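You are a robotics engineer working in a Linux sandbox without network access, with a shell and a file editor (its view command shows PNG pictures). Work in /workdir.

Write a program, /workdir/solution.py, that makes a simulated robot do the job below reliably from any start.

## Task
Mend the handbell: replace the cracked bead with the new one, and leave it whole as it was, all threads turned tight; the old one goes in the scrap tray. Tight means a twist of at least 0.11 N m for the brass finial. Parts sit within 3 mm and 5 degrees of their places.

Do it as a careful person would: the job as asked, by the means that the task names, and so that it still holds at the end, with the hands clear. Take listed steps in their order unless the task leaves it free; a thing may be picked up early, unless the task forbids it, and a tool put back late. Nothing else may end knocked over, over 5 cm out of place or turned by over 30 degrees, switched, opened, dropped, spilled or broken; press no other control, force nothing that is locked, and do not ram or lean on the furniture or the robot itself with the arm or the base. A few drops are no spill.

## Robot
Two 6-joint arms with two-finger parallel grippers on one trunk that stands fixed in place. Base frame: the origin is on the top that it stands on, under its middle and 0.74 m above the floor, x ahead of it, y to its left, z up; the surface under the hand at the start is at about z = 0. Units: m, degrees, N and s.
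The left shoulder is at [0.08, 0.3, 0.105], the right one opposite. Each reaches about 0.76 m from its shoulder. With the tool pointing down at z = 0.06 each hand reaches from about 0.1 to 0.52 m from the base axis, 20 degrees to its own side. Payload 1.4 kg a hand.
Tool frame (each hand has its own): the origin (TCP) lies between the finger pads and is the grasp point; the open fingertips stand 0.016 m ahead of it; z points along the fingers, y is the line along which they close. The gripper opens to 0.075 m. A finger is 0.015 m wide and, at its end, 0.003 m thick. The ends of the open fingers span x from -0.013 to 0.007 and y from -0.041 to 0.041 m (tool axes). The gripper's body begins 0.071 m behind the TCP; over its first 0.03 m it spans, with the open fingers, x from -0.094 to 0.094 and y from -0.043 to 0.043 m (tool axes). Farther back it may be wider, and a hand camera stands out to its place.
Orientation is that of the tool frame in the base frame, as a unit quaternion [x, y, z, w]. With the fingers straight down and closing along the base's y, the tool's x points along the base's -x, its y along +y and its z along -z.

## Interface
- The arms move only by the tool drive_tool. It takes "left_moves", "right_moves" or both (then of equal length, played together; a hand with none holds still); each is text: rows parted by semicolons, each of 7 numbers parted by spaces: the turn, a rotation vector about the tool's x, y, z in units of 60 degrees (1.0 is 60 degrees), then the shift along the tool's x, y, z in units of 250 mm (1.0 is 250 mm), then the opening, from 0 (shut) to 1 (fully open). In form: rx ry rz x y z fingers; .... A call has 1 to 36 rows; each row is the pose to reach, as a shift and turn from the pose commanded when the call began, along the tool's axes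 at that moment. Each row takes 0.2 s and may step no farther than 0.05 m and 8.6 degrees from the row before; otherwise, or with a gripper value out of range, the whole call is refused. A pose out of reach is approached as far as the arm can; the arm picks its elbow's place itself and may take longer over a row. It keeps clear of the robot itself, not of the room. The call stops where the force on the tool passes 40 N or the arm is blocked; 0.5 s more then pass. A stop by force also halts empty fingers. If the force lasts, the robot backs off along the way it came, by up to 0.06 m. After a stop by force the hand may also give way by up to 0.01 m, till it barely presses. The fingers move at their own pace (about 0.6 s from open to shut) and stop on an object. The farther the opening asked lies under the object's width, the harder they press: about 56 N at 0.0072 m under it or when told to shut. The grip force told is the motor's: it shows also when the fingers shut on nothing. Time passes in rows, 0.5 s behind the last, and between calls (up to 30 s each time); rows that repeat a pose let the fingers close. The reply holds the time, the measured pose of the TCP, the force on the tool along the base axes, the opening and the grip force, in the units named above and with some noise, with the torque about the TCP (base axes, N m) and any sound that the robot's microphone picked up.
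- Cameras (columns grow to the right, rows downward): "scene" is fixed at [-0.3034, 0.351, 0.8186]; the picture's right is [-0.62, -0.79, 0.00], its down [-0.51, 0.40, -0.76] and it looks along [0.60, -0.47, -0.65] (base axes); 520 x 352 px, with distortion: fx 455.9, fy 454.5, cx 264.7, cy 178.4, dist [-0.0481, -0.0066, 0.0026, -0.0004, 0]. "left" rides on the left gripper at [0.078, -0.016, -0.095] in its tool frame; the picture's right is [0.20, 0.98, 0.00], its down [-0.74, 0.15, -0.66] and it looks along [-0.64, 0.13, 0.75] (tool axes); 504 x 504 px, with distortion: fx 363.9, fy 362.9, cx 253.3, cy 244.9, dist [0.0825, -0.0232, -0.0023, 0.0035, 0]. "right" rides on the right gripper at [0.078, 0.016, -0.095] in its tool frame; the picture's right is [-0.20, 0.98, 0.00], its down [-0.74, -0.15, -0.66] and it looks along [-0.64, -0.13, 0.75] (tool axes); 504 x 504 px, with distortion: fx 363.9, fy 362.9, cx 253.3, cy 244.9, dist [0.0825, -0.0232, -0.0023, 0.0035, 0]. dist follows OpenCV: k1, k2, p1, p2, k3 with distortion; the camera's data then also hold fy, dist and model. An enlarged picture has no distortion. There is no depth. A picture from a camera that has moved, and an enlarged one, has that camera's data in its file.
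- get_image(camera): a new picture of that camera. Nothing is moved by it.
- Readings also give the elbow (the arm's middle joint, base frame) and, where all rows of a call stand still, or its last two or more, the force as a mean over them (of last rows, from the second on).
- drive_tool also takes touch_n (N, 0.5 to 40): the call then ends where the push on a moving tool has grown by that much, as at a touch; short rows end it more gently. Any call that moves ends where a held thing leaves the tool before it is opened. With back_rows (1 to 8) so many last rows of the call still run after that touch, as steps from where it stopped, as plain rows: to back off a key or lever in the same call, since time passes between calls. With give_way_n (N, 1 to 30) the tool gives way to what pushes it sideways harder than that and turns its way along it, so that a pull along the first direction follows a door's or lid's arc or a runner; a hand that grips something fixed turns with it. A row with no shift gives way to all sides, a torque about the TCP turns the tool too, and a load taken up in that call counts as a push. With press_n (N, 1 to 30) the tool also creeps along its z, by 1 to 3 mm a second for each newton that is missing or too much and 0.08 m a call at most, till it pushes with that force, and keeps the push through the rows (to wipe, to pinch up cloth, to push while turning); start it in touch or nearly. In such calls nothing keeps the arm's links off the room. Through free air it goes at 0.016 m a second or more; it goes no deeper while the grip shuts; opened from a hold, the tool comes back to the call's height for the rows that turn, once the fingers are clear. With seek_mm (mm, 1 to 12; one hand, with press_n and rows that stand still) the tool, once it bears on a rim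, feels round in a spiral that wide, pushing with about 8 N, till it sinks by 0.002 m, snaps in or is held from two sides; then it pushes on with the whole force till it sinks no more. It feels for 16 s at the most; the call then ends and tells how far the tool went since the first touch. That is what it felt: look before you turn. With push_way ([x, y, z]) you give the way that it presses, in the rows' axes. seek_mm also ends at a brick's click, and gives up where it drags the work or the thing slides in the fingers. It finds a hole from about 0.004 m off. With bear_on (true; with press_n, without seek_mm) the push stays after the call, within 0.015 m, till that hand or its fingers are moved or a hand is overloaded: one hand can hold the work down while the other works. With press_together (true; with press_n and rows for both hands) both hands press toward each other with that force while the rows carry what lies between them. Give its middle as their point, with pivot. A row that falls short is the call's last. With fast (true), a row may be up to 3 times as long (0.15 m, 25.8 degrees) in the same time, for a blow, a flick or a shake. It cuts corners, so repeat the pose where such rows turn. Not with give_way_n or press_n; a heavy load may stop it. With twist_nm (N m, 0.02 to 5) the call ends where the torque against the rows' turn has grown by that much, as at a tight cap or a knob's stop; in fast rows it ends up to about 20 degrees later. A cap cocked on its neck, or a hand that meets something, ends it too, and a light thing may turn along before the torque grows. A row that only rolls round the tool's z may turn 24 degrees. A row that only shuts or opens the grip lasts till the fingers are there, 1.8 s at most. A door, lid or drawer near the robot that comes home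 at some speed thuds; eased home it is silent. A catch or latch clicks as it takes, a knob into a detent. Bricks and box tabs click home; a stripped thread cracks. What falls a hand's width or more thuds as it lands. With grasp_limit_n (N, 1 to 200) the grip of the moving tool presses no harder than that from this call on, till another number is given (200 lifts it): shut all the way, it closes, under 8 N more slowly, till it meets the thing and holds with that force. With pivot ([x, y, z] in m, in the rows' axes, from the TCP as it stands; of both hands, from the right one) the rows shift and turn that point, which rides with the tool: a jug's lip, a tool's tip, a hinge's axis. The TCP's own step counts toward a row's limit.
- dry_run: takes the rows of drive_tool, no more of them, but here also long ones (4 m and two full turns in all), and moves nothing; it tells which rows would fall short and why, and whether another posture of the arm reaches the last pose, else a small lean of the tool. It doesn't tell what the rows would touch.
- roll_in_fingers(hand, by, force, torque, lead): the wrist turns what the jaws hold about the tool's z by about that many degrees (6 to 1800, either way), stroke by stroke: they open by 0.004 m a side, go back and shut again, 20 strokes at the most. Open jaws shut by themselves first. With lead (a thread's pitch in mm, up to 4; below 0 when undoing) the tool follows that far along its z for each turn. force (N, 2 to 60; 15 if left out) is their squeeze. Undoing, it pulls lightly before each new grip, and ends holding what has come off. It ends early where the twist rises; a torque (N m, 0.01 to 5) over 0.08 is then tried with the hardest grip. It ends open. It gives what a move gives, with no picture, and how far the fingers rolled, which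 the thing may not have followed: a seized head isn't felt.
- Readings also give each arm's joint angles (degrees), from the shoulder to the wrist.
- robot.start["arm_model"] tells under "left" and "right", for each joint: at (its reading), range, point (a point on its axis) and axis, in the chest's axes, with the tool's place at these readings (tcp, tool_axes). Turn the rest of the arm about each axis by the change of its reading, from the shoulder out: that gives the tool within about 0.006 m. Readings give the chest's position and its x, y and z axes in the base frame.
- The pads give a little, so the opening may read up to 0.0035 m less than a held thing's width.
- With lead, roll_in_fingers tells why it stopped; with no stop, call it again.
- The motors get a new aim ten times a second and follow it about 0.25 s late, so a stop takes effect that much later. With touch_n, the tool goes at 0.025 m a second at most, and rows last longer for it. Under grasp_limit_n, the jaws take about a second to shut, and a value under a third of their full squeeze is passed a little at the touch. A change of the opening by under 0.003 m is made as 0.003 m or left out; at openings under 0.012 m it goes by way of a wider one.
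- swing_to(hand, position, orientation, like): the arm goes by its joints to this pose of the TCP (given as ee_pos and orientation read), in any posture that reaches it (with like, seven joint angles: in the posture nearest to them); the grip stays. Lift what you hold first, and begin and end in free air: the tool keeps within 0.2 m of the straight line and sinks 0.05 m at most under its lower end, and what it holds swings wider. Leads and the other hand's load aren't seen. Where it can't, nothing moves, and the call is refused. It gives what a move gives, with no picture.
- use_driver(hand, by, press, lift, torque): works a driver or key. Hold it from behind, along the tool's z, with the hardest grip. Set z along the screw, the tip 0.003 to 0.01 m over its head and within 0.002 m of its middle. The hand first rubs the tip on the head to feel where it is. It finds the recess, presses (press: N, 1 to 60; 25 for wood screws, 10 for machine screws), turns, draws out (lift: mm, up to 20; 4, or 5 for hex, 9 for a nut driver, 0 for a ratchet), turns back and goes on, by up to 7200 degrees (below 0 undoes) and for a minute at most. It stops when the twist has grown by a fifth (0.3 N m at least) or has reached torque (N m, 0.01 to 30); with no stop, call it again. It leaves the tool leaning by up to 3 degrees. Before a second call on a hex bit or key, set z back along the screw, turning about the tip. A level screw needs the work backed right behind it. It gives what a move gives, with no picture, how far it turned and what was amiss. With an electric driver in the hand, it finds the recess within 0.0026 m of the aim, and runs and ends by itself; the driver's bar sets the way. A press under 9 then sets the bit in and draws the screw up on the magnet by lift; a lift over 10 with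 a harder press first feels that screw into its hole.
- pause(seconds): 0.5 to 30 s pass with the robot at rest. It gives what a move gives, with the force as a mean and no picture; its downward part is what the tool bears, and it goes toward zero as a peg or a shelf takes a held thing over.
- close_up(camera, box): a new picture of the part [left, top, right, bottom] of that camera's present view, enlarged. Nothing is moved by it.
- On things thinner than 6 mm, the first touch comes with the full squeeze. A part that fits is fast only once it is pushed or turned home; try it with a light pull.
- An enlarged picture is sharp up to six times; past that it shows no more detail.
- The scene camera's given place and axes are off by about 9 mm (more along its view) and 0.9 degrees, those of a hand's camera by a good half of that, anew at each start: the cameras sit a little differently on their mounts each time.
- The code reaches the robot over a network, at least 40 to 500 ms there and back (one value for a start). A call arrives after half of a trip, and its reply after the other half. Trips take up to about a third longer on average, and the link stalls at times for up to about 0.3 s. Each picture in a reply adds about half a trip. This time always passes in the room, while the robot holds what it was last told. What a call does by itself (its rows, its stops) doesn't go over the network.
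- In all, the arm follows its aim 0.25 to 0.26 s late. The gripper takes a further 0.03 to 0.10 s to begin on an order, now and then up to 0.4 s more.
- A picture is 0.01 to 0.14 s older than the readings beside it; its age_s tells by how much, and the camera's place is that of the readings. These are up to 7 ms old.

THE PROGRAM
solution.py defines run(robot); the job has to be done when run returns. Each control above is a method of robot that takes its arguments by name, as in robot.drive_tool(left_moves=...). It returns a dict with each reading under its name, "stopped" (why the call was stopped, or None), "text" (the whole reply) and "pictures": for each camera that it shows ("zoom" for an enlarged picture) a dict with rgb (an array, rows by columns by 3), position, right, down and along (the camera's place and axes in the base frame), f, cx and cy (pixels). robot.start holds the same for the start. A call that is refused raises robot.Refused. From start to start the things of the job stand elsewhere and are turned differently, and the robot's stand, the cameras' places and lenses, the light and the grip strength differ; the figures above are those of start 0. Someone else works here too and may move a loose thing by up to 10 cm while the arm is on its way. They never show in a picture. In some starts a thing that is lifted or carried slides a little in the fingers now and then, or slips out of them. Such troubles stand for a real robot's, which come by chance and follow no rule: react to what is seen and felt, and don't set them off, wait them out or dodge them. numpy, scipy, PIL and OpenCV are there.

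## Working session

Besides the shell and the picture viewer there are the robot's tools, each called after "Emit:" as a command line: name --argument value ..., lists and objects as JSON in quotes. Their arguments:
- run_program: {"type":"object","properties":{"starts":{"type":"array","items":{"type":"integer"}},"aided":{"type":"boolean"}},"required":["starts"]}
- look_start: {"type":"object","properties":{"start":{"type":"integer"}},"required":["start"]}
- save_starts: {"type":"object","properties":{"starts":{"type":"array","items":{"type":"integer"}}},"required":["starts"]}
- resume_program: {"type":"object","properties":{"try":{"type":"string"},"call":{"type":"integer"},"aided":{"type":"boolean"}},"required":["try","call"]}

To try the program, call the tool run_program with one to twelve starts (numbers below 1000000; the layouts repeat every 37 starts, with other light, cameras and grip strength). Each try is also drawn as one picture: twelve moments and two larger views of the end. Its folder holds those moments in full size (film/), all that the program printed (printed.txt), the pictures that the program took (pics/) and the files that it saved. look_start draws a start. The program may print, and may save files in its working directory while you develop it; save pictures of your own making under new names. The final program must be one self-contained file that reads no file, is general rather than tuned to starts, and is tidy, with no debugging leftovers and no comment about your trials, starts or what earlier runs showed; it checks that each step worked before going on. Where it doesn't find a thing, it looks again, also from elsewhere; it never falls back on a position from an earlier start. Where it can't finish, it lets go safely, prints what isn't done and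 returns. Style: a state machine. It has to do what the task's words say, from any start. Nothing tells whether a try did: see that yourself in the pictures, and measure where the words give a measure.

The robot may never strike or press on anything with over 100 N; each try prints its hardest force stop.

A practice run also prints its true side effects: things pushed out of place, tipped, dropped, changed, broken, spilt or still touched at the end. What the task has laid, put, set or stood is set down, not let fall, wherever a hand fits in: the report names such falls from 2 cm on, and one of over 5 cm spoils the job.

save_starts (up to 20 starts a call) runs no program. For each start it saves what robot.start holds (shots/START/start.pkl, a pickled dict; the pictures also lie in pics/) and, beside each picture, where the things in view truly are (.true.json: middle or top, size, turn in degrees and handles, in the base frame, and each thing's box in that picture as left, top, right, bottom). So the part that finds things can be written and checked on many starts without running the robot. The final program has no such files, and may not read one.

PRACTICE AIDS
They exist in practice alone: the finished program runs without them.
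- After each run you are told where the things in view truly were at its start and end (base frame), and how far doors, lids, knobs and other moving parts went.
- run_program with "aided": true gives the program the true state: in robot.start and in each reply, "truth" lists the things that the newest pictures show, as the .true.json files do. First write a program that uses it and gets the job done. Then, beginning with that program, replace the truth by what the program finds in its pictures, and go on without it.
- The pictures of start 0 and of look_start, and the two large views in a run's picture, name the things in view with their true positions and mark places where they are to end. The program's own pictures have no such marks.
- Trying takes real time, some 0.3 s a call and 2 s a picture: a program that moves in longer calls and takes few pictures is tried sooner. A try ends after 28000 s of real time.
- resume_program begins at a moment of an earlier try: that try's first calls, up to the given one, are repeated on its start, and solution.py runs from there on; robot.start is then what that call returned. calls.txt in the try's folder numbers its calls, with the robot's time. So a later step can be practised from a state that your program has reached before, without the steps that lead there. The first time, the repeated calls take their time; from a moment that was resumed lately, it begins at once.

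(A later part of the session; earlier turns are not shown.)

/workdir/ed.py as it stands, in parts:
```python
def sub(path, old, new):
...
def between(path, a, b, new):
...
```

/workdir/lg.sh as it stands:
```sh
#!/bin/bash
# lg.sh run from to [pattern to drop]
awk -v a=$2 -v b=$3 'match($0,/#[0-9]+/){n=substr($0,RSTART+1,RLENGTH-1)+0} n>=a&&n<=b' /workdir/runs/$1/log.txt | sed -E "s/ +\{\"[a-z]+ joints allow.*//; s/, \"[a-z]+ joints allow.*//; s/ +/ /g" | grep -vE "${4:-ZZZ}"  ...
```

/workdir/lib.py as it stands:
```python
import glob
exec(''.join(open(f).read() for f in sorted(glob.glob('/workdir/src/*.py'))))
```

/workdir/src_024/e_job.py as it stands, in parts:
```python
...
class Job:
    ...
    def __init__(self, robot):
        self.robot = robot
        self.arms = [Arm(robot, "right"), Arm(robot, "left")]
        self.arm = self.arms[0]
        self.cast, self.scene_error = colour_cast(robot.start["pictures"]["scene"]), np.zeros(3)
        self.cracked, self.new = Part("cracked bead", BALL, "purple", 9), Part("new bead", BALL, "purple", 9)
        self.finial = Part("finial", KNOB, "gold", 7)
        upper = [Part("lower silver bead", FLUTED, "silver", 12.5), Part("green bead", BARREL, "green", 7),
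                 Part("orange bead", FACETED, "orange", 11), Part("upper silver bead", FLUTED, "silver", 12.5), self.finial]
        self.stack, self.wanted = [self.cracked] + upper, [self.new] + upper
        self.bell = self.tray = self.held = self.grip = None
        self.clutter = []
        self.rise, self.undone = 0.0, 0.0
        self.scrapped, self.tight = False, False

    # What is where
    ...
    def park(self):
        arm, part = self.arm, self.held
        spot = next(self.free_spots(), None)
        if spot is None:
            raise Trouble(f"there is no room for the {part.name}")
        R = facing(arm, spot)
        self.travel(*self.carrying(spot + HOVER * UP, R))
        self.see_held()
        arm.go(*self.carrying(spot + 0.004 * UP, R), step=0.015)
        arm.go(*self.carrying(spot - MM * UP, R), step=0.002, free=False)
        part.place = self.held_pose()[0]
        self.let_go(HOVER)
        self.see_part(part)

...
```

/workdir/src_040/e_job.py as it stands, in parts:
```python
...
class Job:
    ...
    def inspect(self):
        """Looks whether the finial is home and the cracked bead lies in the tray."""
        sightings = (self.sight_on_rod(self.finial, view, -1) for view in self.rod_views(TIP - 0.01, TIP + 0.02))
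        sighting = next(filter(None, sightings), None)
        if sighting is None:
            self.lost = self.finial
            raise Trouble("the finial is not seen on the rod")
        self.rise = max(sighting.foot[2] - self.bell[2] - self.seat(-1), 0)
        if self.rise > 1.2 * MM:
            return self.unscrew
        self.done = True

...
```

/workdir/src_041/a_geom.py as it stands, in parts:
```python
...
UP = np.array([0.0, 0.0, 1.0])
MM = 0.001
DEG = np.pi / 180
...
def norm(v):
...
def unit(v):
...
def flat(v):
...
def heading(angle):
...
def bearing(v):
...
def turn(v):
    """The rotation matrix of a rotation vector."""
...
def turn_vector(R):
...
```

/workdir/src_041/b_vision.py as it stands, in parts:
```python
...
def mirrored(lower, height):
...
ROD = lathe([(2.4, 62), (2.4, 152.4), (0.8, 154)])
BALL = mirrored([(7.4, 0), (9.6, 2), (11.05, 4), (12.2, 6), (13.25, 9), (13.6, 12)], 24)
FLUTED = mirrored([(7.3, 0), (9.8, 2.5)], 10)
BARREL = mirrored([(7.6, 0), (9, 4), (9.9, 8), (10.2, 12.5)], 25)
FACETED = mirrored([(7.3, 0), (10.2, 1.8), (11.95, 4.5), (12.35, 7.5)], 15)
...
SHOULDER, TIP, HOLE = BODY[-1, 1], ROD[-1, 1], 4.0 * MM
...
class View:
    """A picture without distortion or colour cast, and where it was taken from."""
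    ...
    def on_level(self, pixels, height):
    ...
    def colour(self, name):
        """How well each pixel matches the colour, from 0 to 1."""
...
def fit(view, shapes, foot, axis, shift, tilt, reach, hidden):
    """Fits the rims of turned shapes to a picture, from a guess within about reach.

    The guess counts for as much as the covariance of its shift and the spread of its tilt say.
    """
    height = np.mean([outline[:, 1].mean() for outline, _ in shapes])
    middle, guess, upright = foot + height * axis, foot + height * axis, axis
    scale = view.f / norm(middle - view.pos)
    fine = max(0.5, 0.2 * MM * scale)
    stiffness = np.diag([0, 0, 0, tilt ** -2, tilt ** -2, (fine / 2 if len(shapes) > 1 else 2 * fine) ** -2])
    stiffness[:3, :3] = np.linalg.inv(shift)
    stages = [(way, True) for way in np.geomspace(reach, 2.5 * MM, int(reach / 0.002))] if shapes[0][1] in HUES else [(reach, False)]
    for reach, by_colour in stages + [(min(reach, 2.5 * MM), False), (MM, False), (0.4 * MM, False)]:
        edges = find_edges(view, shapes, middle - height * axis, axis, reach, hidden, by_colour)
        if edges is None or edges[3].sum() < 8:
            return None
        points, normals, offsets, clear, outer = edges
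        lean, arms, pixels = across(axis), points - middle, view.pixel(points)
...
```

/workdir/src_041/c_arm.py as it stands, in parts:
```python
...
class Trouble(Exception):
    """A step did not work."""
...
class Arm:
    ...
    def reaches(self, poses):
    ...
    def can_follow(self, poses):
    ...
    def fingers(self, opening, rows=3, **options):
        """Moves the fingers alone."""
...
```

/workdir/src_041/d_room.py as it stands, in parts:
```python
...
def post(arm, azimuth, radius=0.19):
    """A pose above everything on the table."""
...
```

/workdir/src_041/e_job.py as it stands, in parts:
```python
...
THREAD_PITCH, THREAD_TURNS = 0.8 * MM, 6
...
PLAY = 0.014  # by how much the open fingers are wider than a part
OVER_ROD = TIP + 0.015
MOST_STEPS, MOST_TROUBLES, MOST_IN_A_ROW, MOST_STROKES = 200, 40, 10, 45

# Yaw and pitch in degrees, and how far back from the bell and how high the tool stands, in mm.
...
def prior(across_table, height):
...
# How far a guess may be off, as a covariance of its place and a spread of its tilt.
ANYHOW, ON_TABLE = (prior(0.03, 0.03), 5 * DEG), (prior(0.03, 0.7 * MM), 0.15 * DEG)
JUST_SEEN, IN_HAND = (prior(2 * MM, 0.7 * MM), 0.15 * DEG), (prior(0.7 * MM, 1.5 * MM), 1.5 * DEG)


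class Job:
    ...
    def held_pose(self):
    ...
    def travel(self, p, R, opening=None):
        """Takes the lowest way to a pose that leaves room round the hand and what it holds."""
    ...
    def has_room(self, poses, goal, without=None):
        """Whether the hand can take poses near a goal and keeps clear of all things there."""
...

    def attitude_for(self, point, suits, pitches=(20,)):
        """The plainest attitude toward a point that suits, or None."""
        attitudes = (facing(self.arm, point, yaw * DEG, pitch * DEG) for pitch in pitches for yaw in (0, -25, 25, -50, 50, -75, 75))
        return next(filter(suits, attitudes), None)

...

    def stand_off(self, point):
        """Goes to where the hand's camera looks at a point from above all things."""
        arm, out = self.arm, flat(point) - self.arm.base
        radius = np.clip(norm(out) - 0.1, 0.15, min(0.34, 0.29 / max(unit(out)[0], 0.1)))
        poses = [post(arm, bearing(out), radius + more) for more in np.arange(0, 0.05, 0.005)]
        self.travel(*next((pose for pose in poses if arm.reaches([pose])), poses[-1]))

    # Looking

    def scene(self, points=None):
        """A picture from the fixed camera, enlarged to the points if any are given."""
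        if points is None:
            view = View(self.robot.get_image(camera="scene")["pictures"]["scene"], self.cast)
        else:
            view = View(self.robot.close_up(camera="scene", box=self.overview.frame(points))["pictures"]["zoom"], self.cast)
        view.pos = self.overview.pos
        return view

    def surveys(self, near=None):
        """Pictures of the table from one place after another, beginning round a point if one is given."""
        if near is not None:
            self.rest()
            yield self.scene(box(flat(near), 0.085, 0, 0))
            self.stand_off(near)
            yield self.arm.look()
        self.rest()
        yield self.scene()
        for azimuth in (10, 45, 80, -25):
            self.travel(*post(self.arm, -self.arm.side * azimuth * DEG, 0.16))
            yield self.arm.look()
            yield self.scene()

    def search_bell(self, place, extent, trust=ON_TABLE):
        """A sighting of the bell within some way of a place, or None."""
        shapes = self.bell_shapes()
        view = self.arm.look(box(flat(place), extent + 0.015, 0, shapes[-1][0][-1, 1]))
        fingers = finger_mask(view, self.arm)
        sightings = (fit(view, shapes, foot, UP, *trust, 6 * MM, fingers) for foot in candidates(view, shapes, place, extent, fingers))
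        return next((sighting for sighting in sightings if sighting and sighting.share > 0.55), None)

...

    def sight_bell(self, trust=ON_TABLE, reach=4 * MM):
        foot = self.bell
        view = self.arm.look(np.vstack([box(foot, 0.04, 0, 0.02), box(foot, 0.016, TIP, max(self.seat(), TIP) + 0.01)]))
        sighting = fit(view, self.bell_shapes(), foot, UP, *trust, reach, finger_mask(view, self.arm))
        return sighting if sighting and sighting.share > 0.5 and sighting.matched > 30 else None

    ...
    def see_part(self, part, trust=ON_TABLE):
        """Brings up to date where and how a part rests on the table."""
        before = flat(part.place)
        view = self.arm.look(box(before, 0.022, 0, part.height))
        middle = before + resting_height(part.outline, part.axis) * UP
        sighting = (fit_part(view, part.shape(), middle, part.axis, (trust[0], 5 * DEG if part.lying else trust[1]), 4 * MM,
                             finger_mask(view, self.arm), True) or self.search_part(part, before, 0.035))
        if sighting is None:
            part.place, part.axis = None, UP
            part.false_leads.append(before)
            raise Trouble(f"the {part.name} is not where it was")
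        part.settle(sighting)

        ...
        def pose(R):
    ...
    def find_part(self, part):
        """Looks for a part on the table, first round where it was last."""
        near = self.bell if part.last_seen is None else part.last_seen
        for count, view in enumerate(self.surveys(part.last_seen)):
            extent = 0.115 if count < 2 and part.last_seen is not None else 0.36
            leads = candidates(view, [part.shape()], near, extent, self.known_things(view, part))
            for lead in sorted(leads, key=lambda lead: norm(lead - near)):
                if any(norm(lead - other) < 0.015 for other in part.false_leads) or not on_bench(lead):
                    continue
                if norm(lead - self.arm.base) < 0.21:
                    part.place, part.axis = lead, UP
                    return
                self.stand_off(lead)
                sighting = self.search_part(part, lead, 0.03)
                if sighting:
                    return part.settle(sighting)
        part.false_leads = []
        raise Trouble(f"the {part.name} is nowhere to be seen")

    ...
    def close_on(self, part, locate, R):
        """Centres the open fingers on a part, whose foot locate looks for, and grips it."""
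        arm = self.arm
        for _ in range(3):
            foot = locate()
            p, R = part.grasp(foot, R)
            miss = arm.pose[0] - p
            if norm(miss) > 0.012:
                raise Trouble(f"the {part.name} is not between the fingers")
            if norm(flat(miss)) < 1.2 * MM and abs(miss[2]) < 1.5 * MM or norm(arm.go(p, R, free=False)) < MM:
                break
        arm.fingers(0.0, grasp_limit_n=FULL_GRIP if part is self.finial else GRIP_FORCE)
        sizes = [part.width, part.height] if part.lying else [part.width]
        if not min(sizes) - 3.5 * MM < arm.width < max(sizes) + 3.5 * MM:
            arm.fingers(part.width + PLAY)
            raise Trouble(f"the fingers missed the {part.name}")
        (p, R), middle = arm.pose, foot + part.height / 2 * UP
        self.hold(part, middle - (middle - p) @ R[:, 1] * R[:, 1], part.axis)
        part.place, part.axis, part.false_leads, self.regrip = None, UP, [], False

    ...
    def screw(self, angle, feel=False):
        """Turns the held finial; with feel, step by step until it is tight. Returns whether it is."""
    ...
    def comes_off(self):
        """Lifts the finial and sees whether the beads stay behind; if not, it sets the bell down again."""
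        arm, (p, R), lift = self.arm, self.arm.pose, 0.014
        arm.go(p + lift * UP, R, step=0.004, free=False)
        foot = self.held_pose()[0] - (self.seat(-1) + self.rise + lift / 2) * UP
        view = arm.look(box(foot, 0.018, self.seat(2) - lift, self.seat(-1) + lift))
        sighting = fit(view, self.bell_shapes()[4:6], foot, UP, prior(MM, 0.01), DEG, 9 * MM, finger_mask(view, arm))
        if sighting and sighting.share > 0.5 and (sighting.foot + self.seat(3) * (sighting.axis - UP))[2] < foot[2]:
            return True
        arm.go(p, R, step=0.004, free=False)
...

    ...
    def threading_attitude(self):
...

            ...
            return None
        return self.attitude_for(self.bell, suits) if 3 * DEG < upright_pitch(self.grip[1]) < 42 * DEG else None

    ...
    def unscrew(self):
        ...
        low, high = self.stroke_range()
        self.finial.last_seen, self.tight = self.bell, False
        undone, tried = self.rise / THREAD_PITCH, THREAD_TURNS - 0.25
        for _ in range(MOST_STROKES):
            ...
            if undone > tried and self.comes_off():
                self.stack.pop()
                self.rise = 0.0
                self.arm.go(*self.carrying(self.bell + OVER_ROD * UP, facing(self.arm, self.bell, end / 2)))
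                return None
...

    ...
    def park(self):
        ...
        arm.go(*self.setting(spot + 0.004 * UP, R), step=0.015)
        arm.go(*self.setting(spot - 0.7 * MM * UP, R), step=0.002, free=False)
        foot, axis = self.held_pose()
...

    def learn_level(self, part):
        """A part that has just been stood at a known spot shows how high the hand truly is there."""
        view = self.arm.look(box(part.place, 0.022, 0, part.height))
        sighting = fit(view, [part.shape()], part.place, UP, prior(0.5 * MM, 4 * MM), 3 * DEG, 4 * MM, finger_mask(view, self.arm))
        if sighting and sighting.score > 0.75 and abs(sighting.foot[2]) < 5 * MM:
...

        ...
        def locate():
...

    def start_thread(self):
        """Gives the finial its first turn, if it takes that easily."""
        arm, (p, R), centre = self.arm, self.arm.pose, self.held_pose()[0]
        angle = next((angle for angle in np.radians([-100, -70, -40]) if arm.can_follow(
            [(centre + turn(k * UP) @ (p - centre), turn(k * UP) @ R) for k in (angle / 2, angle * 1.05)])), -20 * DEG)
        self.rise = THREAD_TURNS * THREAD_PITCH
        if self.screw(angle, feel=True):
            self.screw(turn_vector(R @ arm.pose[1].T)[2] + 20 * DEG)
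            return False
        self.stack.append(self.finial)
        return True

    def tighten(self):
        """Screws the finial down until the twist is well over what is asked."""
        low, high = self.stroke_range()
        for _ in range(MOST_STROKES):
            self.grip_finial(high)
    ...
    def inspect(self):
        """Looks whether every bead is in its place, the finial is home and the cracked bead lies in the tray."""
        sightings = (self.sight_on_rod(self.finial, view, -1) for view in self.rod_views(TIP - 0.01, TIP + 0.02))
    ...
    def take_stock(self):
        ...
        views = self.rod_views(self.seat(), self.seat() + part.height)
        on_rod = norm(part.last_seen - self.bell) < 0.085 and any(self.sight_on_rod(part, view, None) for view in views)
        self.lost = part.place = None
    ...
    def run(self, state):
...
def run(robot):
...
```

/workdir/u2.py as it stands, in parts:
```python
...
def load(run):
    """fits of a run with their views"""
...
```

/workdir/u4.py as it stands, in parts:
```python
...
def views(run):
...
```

```bash
cd /workdir && cat > e43.py <<'E'
from ed import *
sub(V,"(fine / 2 if len(shapes) > 1 else 2 * fine) ** -2","(fine / 3) ** -2")
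sub(V,"BALL = mirrored([(7.4, 0), (9.6, 2), (11.05, 4), (12.2, 6), (13.25, 9), (13.6, 12)], 24)","BALL = mirrored([(7.4, 0), (9.55, 2), (11, 4), (12.15, 6), (13.2, 9), (13.55, 12)], 24)")
sub(V,"BARREL = mirrored([(7.6, 0), (9, 4), (9.9, 8), (10.2, 12.5)], 25)","BARREL = mirrored([(7.5, 0), (8.92, 4), (9.82, 8), (10.12, 12.5)], 25)")
sub(J,"""ANYHOW, ON_TABLE = (prior(0.03, 0.03), 5 * DEG), (prior(0.03, 0.7 * MM), 0.15 * DEG)
JUST_SEEN, IN_HAND = (prior(2 * MM, 0.7 * MM), 0.15 * DEG), (prior(0.7 * MM, 1.5 * MM), 1.5 * DEG)
""","""ANYHOW = prior(0.03, 0.03), 5 * DEG
BELL_ON_TABLE = prior(0.03, 0.7 * MM), 0.15 * DEG
ON_TABLE = prior(0.03, 1.5 * MM), 0.15 * DEG
JUST_SEEN = prior(3 * MM, 1.5 * MM), 0.15 * DEG
IN_HAND = prior(1.6 * MM, 1.6 * MM), 1.5 * DEG
""")
sub(J,"def search_bell(self, place, extent, trust=ON_TABLE)","def search_bell(self, place, extent, trust=BELL_ON_TABLE)")
sub(J,"def sight_bell(self, trust=ON_TABLE,","def sight_bell(self, trust=BELL_ON_TABLE,")
between(J,"    def stand_off(self, point):","    # Looking",'''    def stand_off(self, point):
        """Goes to where the hand's camera looks at a point; returns whether it has a good view.

        It looks from above all things, but near the arm's base steeply and from lower down, if there is room.
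        """
        arm, out = self.arm, flat(point) - self.arm.base
        for height in (0.15, 0.1) if self.bell is not None and norm(out) < 0.22 else ():
            p = arm.base + max(norm(out), 0.14) * unit(out) + height * UP
            R = self.attitude_for(p, lambda R: self.has_room([(p, R)], p), (0,))
            if R is not None:
                with suppress(Trouble):
                    self.travel(p, R)
                    return True
        radius = np.clip(norm(out) - 0.1, 0.15, min(0.34, 0.29 / max(unit(out)[0], 0.1)))
        poses = [post(arm, bearing(out), radius + more) for more in np.arange(0, 0.05, 0.005)]
        self.travel(*next((pose for pose in poses if arm.reaches([pose])), poses[-1]))
        return norm(out) > 0.21

''')
sub(J,"""        for azimuth in (10, 45, 80, -25):
            self.travel(*post(self.arm, -self.arm.side * azimuth * DEG, 0.16))
""","""        for radius, azimuth in product((0.26, 0.15), (10, 45, 80, -25)):
            self.stand_off(self.arm.base + radius * heading(-self.arm.side * azimuth * DEG))
""")
sub(J,"""                if norm(lead - self.arm.base) < 0.21:
                    part.place, part.axis = lead, UP
                    return
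                self.stand_off(lead)
""","""                if not self.stand_off(lead):
                    part.place, part.axis = lead, UP
                    return
""")
sub(J,"""            arm.fingers(part.width + PLAY)
            raise Trouble(f"the fingers missed""","""            self.lost = part if part in self.stack else None
            arm.fingers(part.width + PLAY)
            raise Trouble(f"the fingers missed""")
sub(J,"""            foot = locate()
""","""            foot = part.last_seen = locate()
""")
sub(J,"""        self.stack.pop()
        part.last_seen = self.bell
""","""        self.stack.pop()
""")
sub(J,"""        self.finial.last_seen, self.tight = self.bell, False
        undone,""","""        self.tight = False
        undone,""")
sub(J,"norm(part.last_seen - self.bell) < 0.085","norm(flat(part.last_seen - self.bell)) < 0.085")
sub(J,"near = self.bell if part.last_seen is None else part.last_seen","near = flat(self.bell if part.last_seen is None else part.last_seen)")
sub(J,'''        """A part that has just been stood at a known spot shows how high the hand truly is there."""''','''        """The size of a part that has just been stood on the table shows how high the hand truly is there."""''')
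sub(J,"prior(0.5 * MM, 4 * MM), 3 * DEG","prior(4 * MM, 4 * MM), 3 * DEG")
sub(J,"spot - 0.7 * MM * UP","spot - MM * UP")
between(J,"    def start_thread(self):","    def tighten(self):",'''    def start_thread(self):
        """Gives the finial its first turn. Returns whether it took that easily and then holds at a light pull."""
        arm, (p, R), centre = self.arm, self.arm.pose, self.held_pose()[0]
        angle = next((angle for angle in np.radians([-85, -70, -55, -40]) if arm.can_follow(
            [(centre + turn(k * UP) @ (p - centre) + lift * UP, turn(k * UP) @ R)
             for k, lift in ((angle / 2, 0), (angle * 1.05, 0), (angle * 1.05, TEST_LIFT))])), -30 * DEG)
        self.rise = THREAD_TURNS * THREAD_PITCH
        if self.screw(angle, feel=True):
            self.screw(turn_vector(R @ arm.pose[1].T)[2] + 20 * DEG)
            return False
        self.stack.append(self.finial)
        if self.comes_off():
            self.stack.pop()
        return self.finial in self.stack

''')
sub(J,"OVER_ROD = TIP + 0.015\n","OVER_ROD = TIP + 0.015\nTEST_LIFT = 0.014\n")
sub(J,"arm, (p, R), lift = self.arm, self.arm.pose, 0.014","arm, (p, R), lift = self.arm, self.arm.pose, TEST_LIFT")
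sub(J,"        return self.attitude_for(self.bell, suits) if 3","        yaws = [30, 15] * (self.held is self.finial) + YAWS\n        return self.attitude_for(self.bell, suits, yaws=yaws) if 3")
sub(J,"def attitude_for(self, point, suits, pitches=(20,)):","def attitude_for(self, point, suits, pitches=(20,), yaws=YAWS):")
sub(J,"for pitch in pitches for yaw in (0, -25, 25, -50, 50, -75, 75))","for pitch in pitches for yaw in yaws)")
sub(J,"TEST_LIFT = 0.014\n","TEST_LIFT = 0.014\nYAWS = [0, -25, 25, -50, 50, -75, 75]  # degrees\n")
sub(J,"Looks whether every bead is in its place, the finial is home","Looks whether the finial is home")
E
python e43.py && grep -n "last_seen" src/e_job.py && cat ed.py
```

```text
31:        self.place, self.axis, self.last_seen, self.false_leads = None, UP, None, []
50:        self.place = self.last_seen = sighting.foot + self.height / 2 * (sighting.axis - UP)
333:        near = flat(self.bell if part.last_seen is None else part.last_seen)
334:        for count, view in enumerate(self.surveys(part.last_seen)):
335:            extent = 0.115 if count < 2 and part.last_seen is not None else 0.36
355:            foot = part.last_seen = locate()
610:        part.place = part.last_seen = flat(foot + part.height / 2 * axis)
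642:        part.last_seen = self.tray
686:        part.last_seen, outward = self.bell, -unit(flat(R[:, 0]))
761:            self.lost.last_seen = flat(arm.pose[0])
775:        on_rod = norm(flat(part.last_seen - self.bell)) < 0.085 and any(self.sight_on_rod(part, view, None) for view in views)
def sub(path, old, new):
    s=open(path).read(); assert s.count(old)==1,(path,old,s.count(old)); open(path,'w').write(s.replace(old,new))
def between(path, a, b, new):
    s=open(path).read(); i=s.index(a); k=s.index(b,i); open(path,'w').write(s[:i]+new+s[k:])
G,V,A,R,J=('/workdir/src/'+n+'.py' for n in ('a_geom','b_vision','c_arm','d_room','e_job'))
```

```bash
cd /workdir && python mk.py resume=042_start27:357 && grep -n "#357\b" runs/042_start27/log.txt | head -3; sed -n 350,362p runs/042_start27/calls.txt | cut -c1-150; head -5 runs/042_start27/calls.txt | cut -c1-150; wc -l runs/042_start27/calls.txt
```

```text
/workdir/runs/042_start27/ck_0357_fetch.pkl
369:== #357 fetch t=509 held=None stack=0
350 501.6 s get_image
351 503.8 s drive_tool
352 504.0 s dry_run
353 507.1 s drive_tool
354 507.2 s dry_run
355 507.5 s dry_run
356 509.1 s drive_tool
357 509.3 s get_image
358 509.8 s dry_run
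359 509.9 s dry_run
360 510.1 s dry_run
361 510.4 s dry_run
362 510.6 s dry_run
1 2.2 s drive_tool
2 2.4 s dry_run
3 4.9 s drive_tool
4 7.0 s drive_tool
5 7.2 s dry_run
587 runs/042_start27/calls.txt
```

Emit:
resume_program --try "042_start27" --call 357 --aided true

```text
start 27: the program ran to its end; ended at 1059 s after 530 calls; force stops 0; side effects: none; picture: runs/043_start27/film.png
truly, at the start (base frame, m): brass bell middle [0.103, -0.133, 0.077], turned -97.0 degrees; new bead middle [0.131, -0.212, 0.012], turned -127.0 degrees; silver fluted bead middle [0.103, -0.133, 0.091], turned -97.0 degrees; green barrel bead middle [0.103, -0.133, 0.108], turned -97.0 degrees; orange faceted bead middle [0.103, -0.133, 0.128], turned -97.0 degrees; silver fluted bead middle [0.103, -0.133, 0.141], turned -97.0 degrees; brass finial middle [0.103, -0.133, 0.158], turned -97.0 degrees; cracked bead middle [0.103, -0.133, 0.074], turned -97.0 degrees; scrap top [0.29, 0.06, 0.004], turned -90.0 degrees; teal stone middle [0.32, 0.295, 0.009], turned -90.0 degrees; blue stone middle [0.32, 0.355, 0.008], turned -90.0 degrees; leaflet middle [0.453, -0.193, 0.133], turned -89.0 degrees; white stone middle [0.255, 0.295, 0.007], turned -90.0 degrees; red stone middle [0.255, 0.355, 0.009], turned -90.0 degrees; red stone middle [0.19, 0.295, 0.009], turned -90.0 degrees; white stone middle [0.19, 0.355, 0.007], turned -90.0 degrees
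truly, at the end (base frame, m): brass bell middle [0.11, -0.13, 0.077], turned -98.0 degrees; silver fluted bead middle [0.274, -0.109, 0.005], turned -133.0 degrees; green barrel bead middle [0.211, -0.004, 0.013], turned -110.0 degrees; silver fluted bead middle [0.246, -0.06, 0.005], turned -118.0 degrees; brass finial middle [0.213, -0.112, 0.012], turned -97.0 degrees; cracked bead middle [0.296, 0.062, 0.016], turned -89.0 degrees; scrap top [0.29, 0.06, 0.004], turned -90.0 degrees; gilt collar middle [0.283, 0.54, 0.019], turned -90.0 degrees; blue stone middle [0.32, 0.355, 0.008], turned -90.0 degrees; red stone middle [0.255, 0.355, 0.009], turned -90.0 degrees; white stone middle [0.19, 0.355, 0.007], turned -90.0 degrees; teal stone middle [0.32, 0.295, 0.009], turned -90.0 degrees; white stone middle [0.255, 0.295, 0.007], turned -90.0 degrees; leaflet middle [0.544, 0.54, 0.133], turned -90.0 degrees; red stone middle [0.19, 0.295, 0.009], turned -90.0 degrees; leaflet middle [0.453, -0.193, 0.133], turned -89.0 degrees
#365 fetch: the new bead is not where it was
#417 fetch: the new bead is nowhere to be seen
#469 fetch: the new bead is nowhere to be seen
#521 fetch: the new bead is nowhere to be seen
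#573 fetch: the new bead is nowhere to be seen
#625 fetch: the new bead is nowhere to be seen
#677 fetch: the new bead is nowhere to be seen
#729 fetch: the new bead is nowhere to be seen
#781 fetch: the new bead is nowhere to be seen
#833 fetch: the new bead is nowhere to be seen
#885 fetch: the new bead is nowhere to be seen
Giving up: the new bead is nowhere to be seen.
Not done: the new bead is not on the rod; the lower silver bead is not on the rod; the green bead is not on the rod; the orange bead is not on the rod; the upper silver bead is not on the rod; the finial is not on the rod; the finial is not tight.
calls 887 t 1059 cpu 76 last recover
```

```bash
cd /workdir && W=110 ./lg.sh 043_start27 365 418 | cut -c1-110; ls runs/043_start27/pics | grep png | head -26 | tr '\n' ' '; python mont.py v/m.png 4 0.75 $(ls runs/043_start27/pics/*right.png | head -13 | tail -12)
```

```text
== #365 recover t=515 held=None stack=0
== #365 fetch t=515 held=None stack=0
 #367 drive r 16 p[ 319.4 -440.7 216.7] w41.0 F[-3.9 1.7 -4.7] Tz0.08 
 #370 drive r 10 p[ 220.6 -263.4 215.5] w41.0 F[ 2.3 -0.4 3.5] Tz0.05 
 #373 drive r 10 p[ 329.6 -124.6 215.1] w41.0 F[-0.4 -0.5 0.6] Tz-0.08 
 #374 fit purplex1 d[ 4. 1.1 -0.1] axis[-0. -0.] n26 share 0.20 0.20
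 #374 anyhow d[-4.8 -5.6 1.6] tilt 82 az 2 share 0.24 0.33
 #377 drive r 9 p[ 167.6 -179.5 217. ] w41.0 F[2.6 0.5 2.2] Tz0.06 
 #381 drive r 8 p[ 79.9 -136.1 216.3] w41.0 F[-0.2 0.5 2.2] Tz-0.02 
 #385 drive r 20 p[ 215.7 -363.7 217.1] w41.0 F[-1.6 1. -3.8] Tz0.06 
 #390 drive r 9 p[ 206. -263.5 149.4] w41.0 F[-0.9 -1. 2.6] Tz-0.05 
 #393 drive r 10 p[ 323.5 -121.4 215.5] w41.0 F[-4.8 -2.8 -4.6] Tz-0.02 
 #394 fit purplex1 d[ 0.2 -4.5 0. ] axis[-0. -0.] n23 share 0.18 0.16
 #394 anyhow d[0.6 0.7 1.9] tilt 24 az 149 share 0.23 0.35
 #398 drive r 10 p[ 161.2 -186.1 148. ] w41.0 F[2.9 2.1 2.8] Tz0.07 
 #403 drive r 21 p[ 79.8 -148. 152. ] w41.0 F[ 0.2 -0.3 1.6] Tz0.05 
 #406 dry ['row 1 (row 1: joint 4 at its end (1 is at the shoulder); short by 0.184 m and 41.0 degrees; anothe
 #407 dry ['row 1 (row 1: joint 4 at its end (1 is at the shoulder); short by 0.189 m and 61.0 degrees; anothe
 #408 dry ['row 1 (row 1: joint 4 at its end (1 is at the shoulder); short by 0.179 m and 22.0 degrees; anothe
 #409 dry ['row 1 (row 1: joint 4 at its end (1 is at the shoulder); short by 0.192 m and 81.0 degrees; anothe
 #410 dry ['row 1 (row 1: joint 4 at its end (1 is at the shoulder); short by 0.169 m and 5.0 degrees; another
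 #411 dry ['row 1 (row 1: joint 4 at its end (1 is at the shoulder); short by 0.2 m and 106.0 degrees; another
 #412 dry ['row 1 (row 1: joint 4 at its end (1 is at the shoulder); short by 0.167 m and 15.0 degrees; anothe
 #415 drive r 35 p[ 202.4 -356.5 98.6] w41.0 F[0.3 0.2 1.9] Tz0.00 
!! trouble the new bead is nowhere to be seen
== #417 recover t=572 held=None stack=0
== #417 fetch t=572 held=None stack=0
398_right.png 405_zoom.png 406_zoom.png 410_scene.png 413_right.png 416_zoom.png 417_scene.png 420_right.png 421_scene.png 424_right.png 425_scene.png 428_right.png 429_scene.png 433_right.png 436_zoom.png 437_scene.png 441_right.png 442_scene.png 446_right.png 447_scene.png 458_right.png 459_scene.png 462_scene.png 465_right.png 468_zoom.png 469_scene.png 
```

View /workdir/v/m.png

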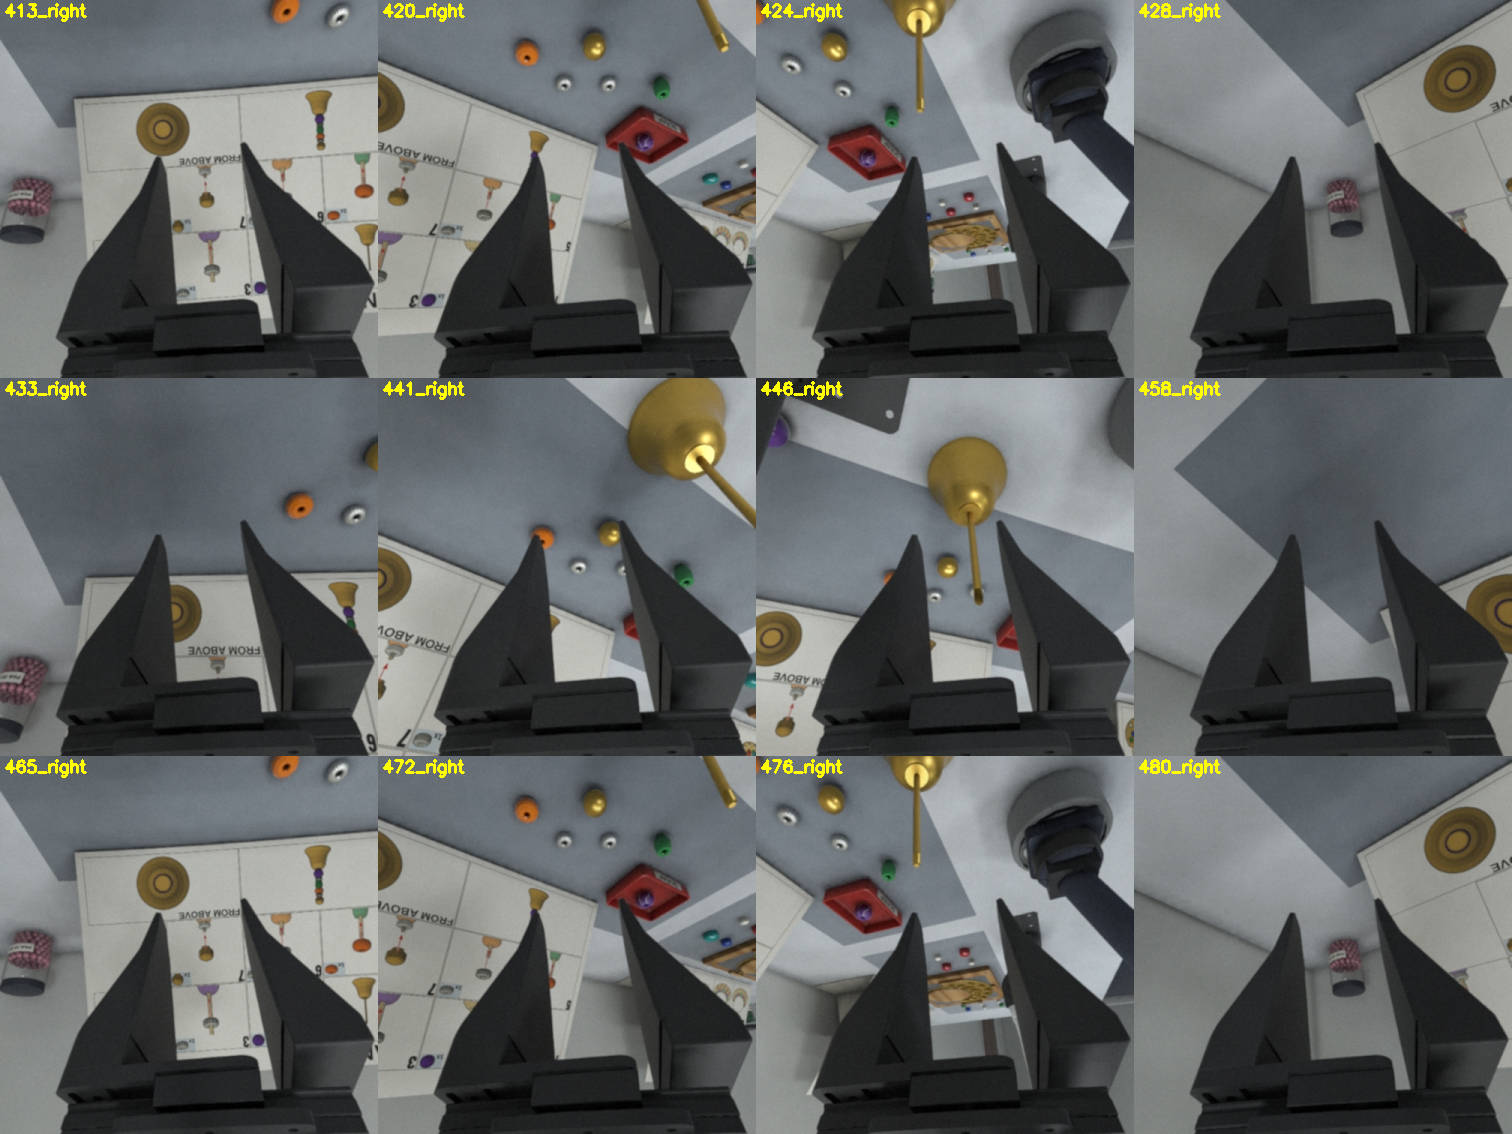

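```bash
cd /workdir && ls runs/043_start27 runs/043_start27/pics | grep -vE "fit_|raw_|png|ck_" | head -12; cat > u23.py <<'E'
from u4 import *
import json,glob
def pic(p):
    d=json.load(open(p[:-4]+'.json')); d['rgb']=cv2.imread(p)[...,::-1]; return View(d,np.ones(3))
v=pic('runs/043_start27/pics/446_right.png'); m=v.colour('purple')[:150,:100]>0.5; y,x=np.nonzero(m); print(x.min(),x.max(),y.min(),y.max(),v.on_level(np.array([x.mean()-3,y.mean()]),0.012))
last=None
for f in views('runs/042_start27'):
    t=f['truth'].get('new bead'); t=t and t['centre']
    if t!=last: print(f['n'],f['state'],t); last=t
E
python u23.py; python - <<'E'
import cv2
im=cv2.imread('/workdir/runs/043_start27/pics/446_right.png')[:200,:260]; cv2.imwrite('/workdir/v/a.png',cv2.resize(im,None,fx=2.5,fy=2.5,interpolation=cv2.INTER_CUBIC))
E
P=runs/042_start27/pics; python mont.py v/m.png 3 1 v/a.png $P/059_scene.png runs/043_start27/pics/406_zoom.png runs/043_start27/pics/425_scene.png runs/043_start27/pics/429_scene.png runs/043_start27/pics/447_scene.png
```

```text
runs/043_start27:
calls.txt
film
fits.pkl
log.txt
pics
printed.txt
solution.py

runs/043_start27/pics:
398_right.json
405_zoom.json
23 48 63 97 [ 0.10054469 -0.27625186  0.012     ]
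13 find_bell [0.131, -0.212, 0.012]
364 fetch [0.121, -0.297, 0.012]
```

View /workdir/v/m.png

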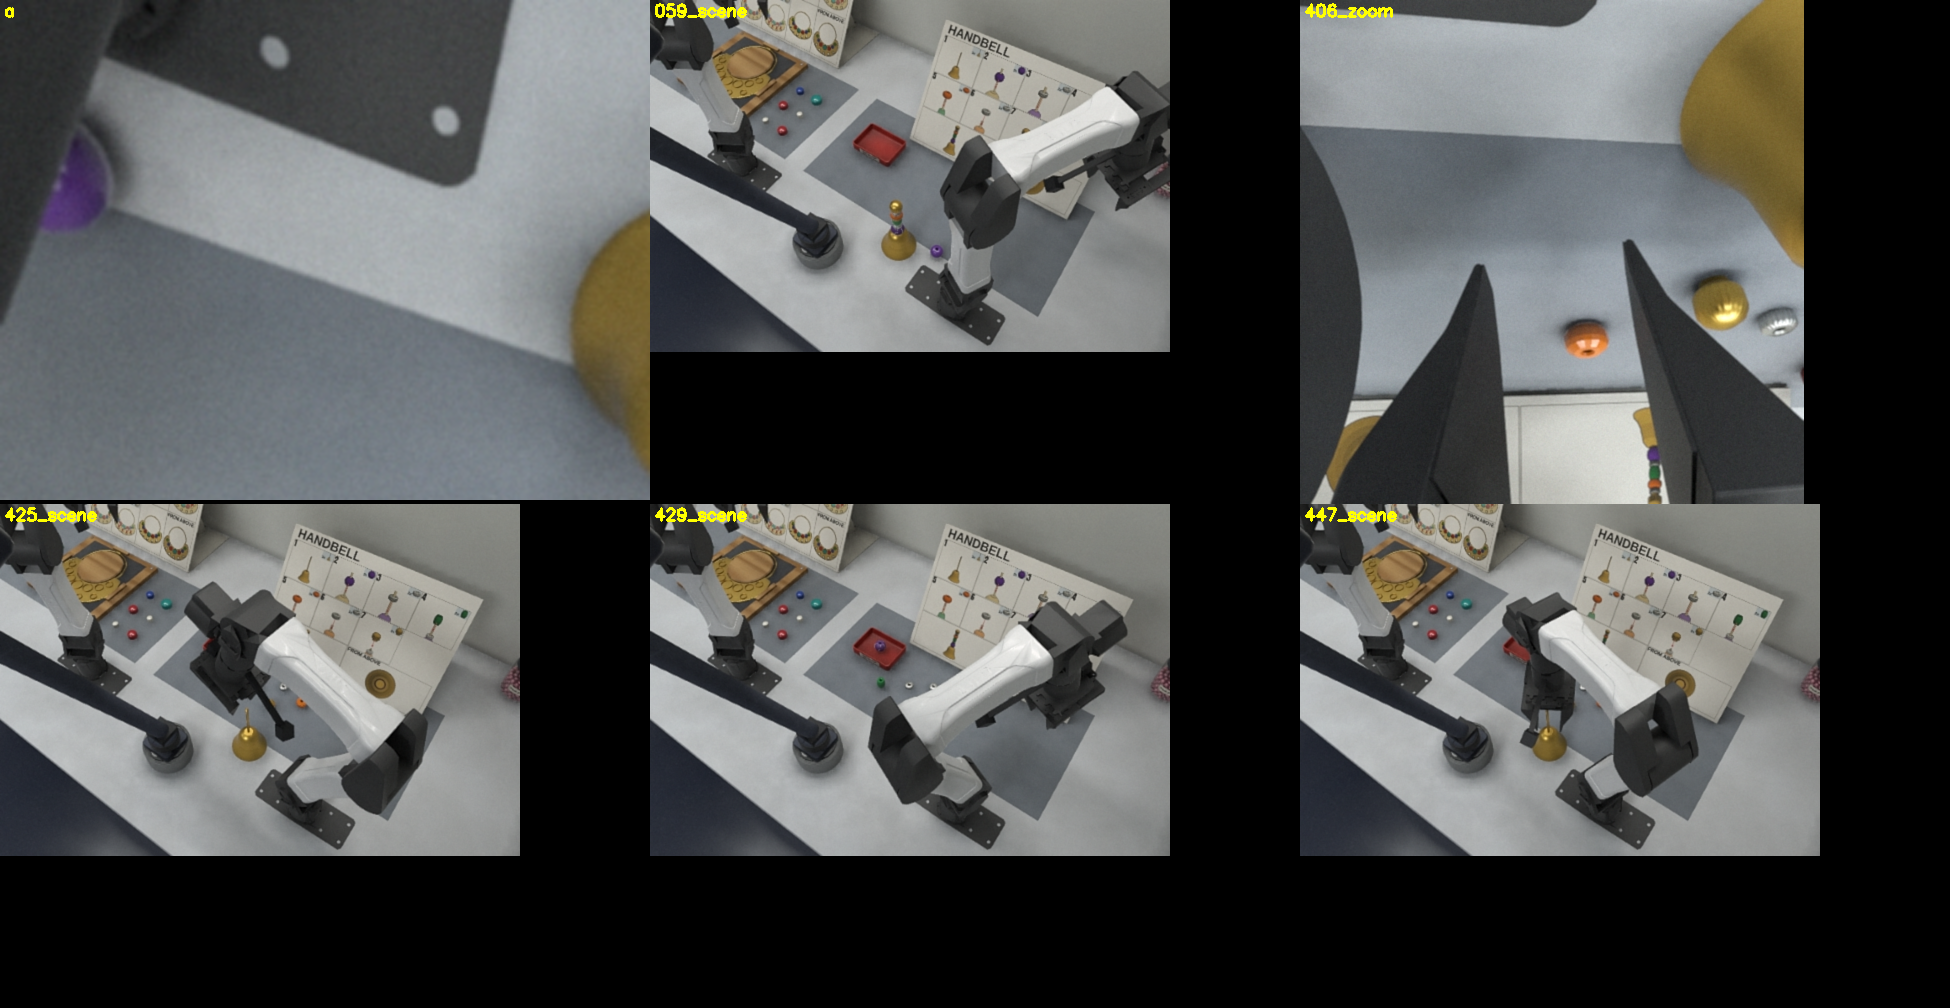

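```bash
cd /workdir && python - <<'E'
from ed import *
sub(J,"""            part.place, part.axis = None, UP
            part.false_leads.append(before)
""","""            part.place, part.axis, part.last_seen = None, UP, before
            part.false_leads.append(before)
""")
E
cat > x8.py <<'E'
JOB.finial.aim_off = -0.003
JOB.run(JOB.thread)
E
python mk.py resume=042_start28:484 extra=x8.py
```

```text
/workdir/runs/042_start28/ck_0484_thread.pkl
```

Emit:
resume_program --try "042_start28" --call 484 --aided true

```text
start 28: the program ran to its end; ended at 1028 s after 156 calls; force stops 0; side effects: none; picture: runs/044_start28/film.png
truly, at the start (base frame, m): brass bell middle [0.192, -0.023, 0.077], turned -64.0 degrees; new bead middle [0.304, -0.221, 0.012], turned -92.0 degrees; green barrel bead middle [0.192, -0.023, 0.108], turned -64.0 degrees; orange faceted bead middle [0.192, -0.023, 0.128], turned -64.0 degrees; silver fluted bead middle [0.192, -0.023, 0.141], turned -64.0 degrees; brass finial middle [0.192, -0.023, 0.158], turned -64.0 degrees; cracked bead middle [0.192, -0.023, 0.074], turned -64.0 degrees; scrap top [0.39, 0.11, 0.004], turned -90.0 degrees; teal stone middle [0.42, 0.345, 0.009], turned -90.0 degrees; white stone middle [0.355, 0.345, 0.007], turned -90.0 degrees; blue stone middle [0.42, 0.405, 0.008], turned -90.0 degrees; red stone middle [0.355, 0.405, 0.009], turned -90.0 degrees; red stone middle [0.29, 0.345, 0.009], turned -90.0 degrees; white stone middle [0.29, 0.405, 0.007], turned -90.0 degrees; scrap tray middle [0.39, 0.11, 0.012], turned -90.0 degrees; leaflet middle [0.602, -0.121, 0.133], turned -76.0 degrees
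truly, at the end (base frame, m): brass bell middle [0.189, -0.026, 0.077], turned -65.0 degrees; new bead middle [0.189, -0.026, 0.074], turned -50.0 degrees; silver fluted bead middle [0.189, -0.026, 0.091], turned -66.0 degrees; green barrel bead middle [0.189, -0.026, 0.108], turned -67.0 degrees; orange faceted bead middle [0.189, -0.026, 0.128], turned -67.0 degrees; silver fluted bead middle [0.19, -0.026, 0.141], turned -70.0 degrees; brass finial middle [0.189, -0.026, 0.158], turned -44.0 degrees; white stone middle [0.29, 0.405, 0.007], turned -90.0 degrees; red stone middle [0.355, 0.405, 0.009], turned -90.0 degrees; red stone middle [0.29, 0.345, 0.009], turned -90.0 degrees; white stone middle [0.355, 0.345, 0.007], turned -90.0 degrees; blue stone middle [0.42, 0.405, 0.008], turned -90.0 degrees; gilt collar middle [0.383, 0.59, 0.019], turned -90.0 degrees; teal stone middle [0.42, 0.345, 0.009], turned -90.0 degrees; leaflet middle [0.644, 0.59, 0.133], turned -90.0 degrees; scrap tray middle [0.39, 0.11, 0.012], turned -90.0 degrees
#495 thread: the finial does not go on the rod
tight 0.08 [0.19, 0.19, 0.21, 0.24, 0.26, 0.29, 0.31] grip 53.2
rise 0.03 troubles 1
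The bell is mended.
calls 640 t 1028 cpu 6 last inspect
```

```bash
cd /workdir && W=150 ./lg.sh 044_start28 484 525
```

```text
== #484 thread t=696 held=finial stack=5
 #487 drive r 17 p[204.7 -36.7 189.2] w22.9 F[-2.6 -4.6 -3.5] Tz-0.05 
 #488 fit goldx1 d[-0.1 -0.9 0.9] axis[0.3 0.1] n82 share 1.00 1.00
 held finial [ 3.5 -0. 18.4] pitch 11 roll 0 err[18.9 3.7 -1.2] tilt 1 yaw -26.0
 #489 fit silverx7 d[-0.4 -0.1 -0.2] axis[ 0.1 -0.1] n194 share 0.99 0.99
 bell [212.3 -20.1 -0.2] err[18.3 1.9 -0.2] tilt 0 yaw -63.0 finial z 0.184 yaw -26.0
 #490 drive r 4 p[205. -38.6 176.6] w22.9 F[3.4 5.7 2.9] Tz-0.05 
 #491 drive r 2 p[204.4 -39.4 176. ] w22.9 F[3.2 5.1 3. ] Tz-0.07 
 #492 drive r 4 p[202.8 -40.3 171. ] w22.9 F[2.8 2.5 8.1] Tz0.00 
 #493 fit goldx1 d[-0.1 -0.3 0.3] axis[ 0.2 -0.3] n82 share 1.00 1.00
 held finial [ 3.8 0. 18. ] pitch 11 roll -0 err[19. 3.8 -0.9] tilt 2 yaw -26.0
 #494 drive r 3 p[201.7 -40.1 184.1] w22.9 F[-2.4 -5. -4.4] Tz-0.03 
 #495 fit goldx1 d[-0. -0.1 0.1] axis[ 0.3 -0.2] n83 share 1.00 1.00
 held finial [ 3.9 0. 18. ] pitch 11 roll -0 err[18.9 4. -0.7] tilt 2 yaw -25.0
!! trouble the finial does not go on the rod
== #495 recover t=709 held=finial stack=5
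 #497 drive r 2 p[201.1 -40.7 193.4] w22.9 F[-2.8 -5.5 -5.1] Tz-0.01 
== #497 thread t=711 held=finial stack=5
 #500 drive r 14 p[204.7 -36.1 186.8] w22.9 F[-1.7 -5. -3.9] Tz-0.04 
 #501 fit goldx1 d[-0. -0. 0.] axis[ 0.1 -0.2] n83 share 1.00 1.00
 held finial [ 3.9 0.1 18. ] pitch 11 roll -0 err[18.9 3. -1. ] tilt 2 yaw -26.0
 #502 fit silverx7 d[-0.2 0.4 -0.2] axis[ 0.2 -0.1] n196 share 0.97 0.97
 bell [212.2 -19.7 -0.2] err[18.2 2.3 -0.2] tilt 0 yaw -63.0 finial z 0.182 yaw -26.0
 #503 drive r 3 p[204.4 -33.9 175.3] w22.9 F[3.9 4.2 1.9] Tz-0.04 
 #504 drive r 4 p[204.2 -33.1 168.7] w22.9 F[2.1 5.6 5.7] Tz0.00 
 #505 fit goldx1 d[-0. -0.3 0. ] axis[0.2 0.2] n82 share 1.00 1.00
 held finial [ 4.2 0.1 17.9] pitch 12 roll -0 err[18.3 3.9 -0.2] tilt 1 yaw -27.0
 #507 drive r 5 {'press_n': 14} p[205.7 -31.8 166.9] w22.9 F[ 1.5 2.8 15.6] Tz0.08 
 #508 drive r 3 {'press_n': 14} p[206.6 -32.1 167. ] w22.9 F[-2.4 -3.5 10.2] Tz0.08 
 #509 drive r 3 {'press_n': 14} p[206.5 -32.6 166.6] w22.9 F[ 1.4 1.7 17.7] Tz0.07 
 #510 drive r 3 {'press_n': 14} p[206.6 -32.7 166.4] w22.9 F[-1.6 -1.4 11.8] Tz0.07 
 #511 drive r 3 {'press_n': 14} p[206.9 -32.9 166.1] w22.9 F[-3. -2. 14.3] Tz0.10 
 #512 drive r 3 {'press_n': 14} p[206.4 -33.2 166.1] w22.9 F[ 0.7 1. 18.6] Tz0.08 
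 twists -68 0.09 [0.08, 0.08, 0.07, 0.07, 0.1, 0.08] grip 53.3
 #513 drive r 5 p[206.3 -33.1 177.4] w22.9 F[-3.2 -6.1 -8.9] Tz-0.02 
 #514 fit orangex2 d[ 0.7 -1.8 6. ] axis[-0.2 0.5] n137 share 0.84 0.84
 #515 drive r 4 p[202.8 -37.3 167.5] w22.9 F[ 1.8 2.1 10.9] Tz-0.08 
 comes off False [212.2 -19.7 -0.2] err[21.2 5.3 -0.2] tilt 1 yaw -64.0 finial z 0.163 yaw -97.0
== #515 tighten t=734 held=finial stack=6
 #518 drive r 20 p[204.3 -36.7 168.9] w43.7 F[-0.4 -2. -3.2] Tz-0.07 
 #519 fit goldx8 d[-3.1 -1.8 -0.4] axis[-0.1 -0.1] n207 share 0.78 0.78
 bell [209.1 -21.5 -0.4] err[18.1 4.5 -0.4] tilt 0 yaw -63.0 finial z 0.163 yaw -97.0
 #520 drive r 2 p[202.7 -39.6 167. ] w43.7 F[2.9 5.1 1.7] Tz-0.03 
 #521 fit goldx8 d[ 0.2 -0.5 -0.3] axis[-0.1 -0.1] n207 share 0.78 0.78
 bell [209.3 -22. -0.3] err[18.3 4. -0.3] tilt 0 yaw -63.0 finial z 0.163 yaw -97.0
 #522 drive r 2 p[202.4 -39.8 168. ] w43.7 F[ 1.4 2.3 -0.4] Tz-0.02 
 #523 fit goldx8 d[ 0.1 0.3 -0.3] axis[-0.1 -0.1] n210 share 0.77 0.77
 bell [209.4 -21.7 -0.3] err[18.4 4.3 -0.3] tilt 0 yaw -63.0 finial z 0.163 yaw -97.0
 #524 drive r 3 {'grasp_limit_n': 200} p[202. -39.8 168.1] w22.9 F[-1. -3.5 0.3] Tz-0.02 
 #525 drive r 19 {'press_n': 14} p[200.8 -40.6 165.6] w22.9 F[-1.1 -1.9 11.5] Tz0.08 
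 twists -108 0.08 [0.08] grip 53.3
```

```bash
cd /workdir && cp -r src src_045 && python mk.py
```

```text
(no output)
```

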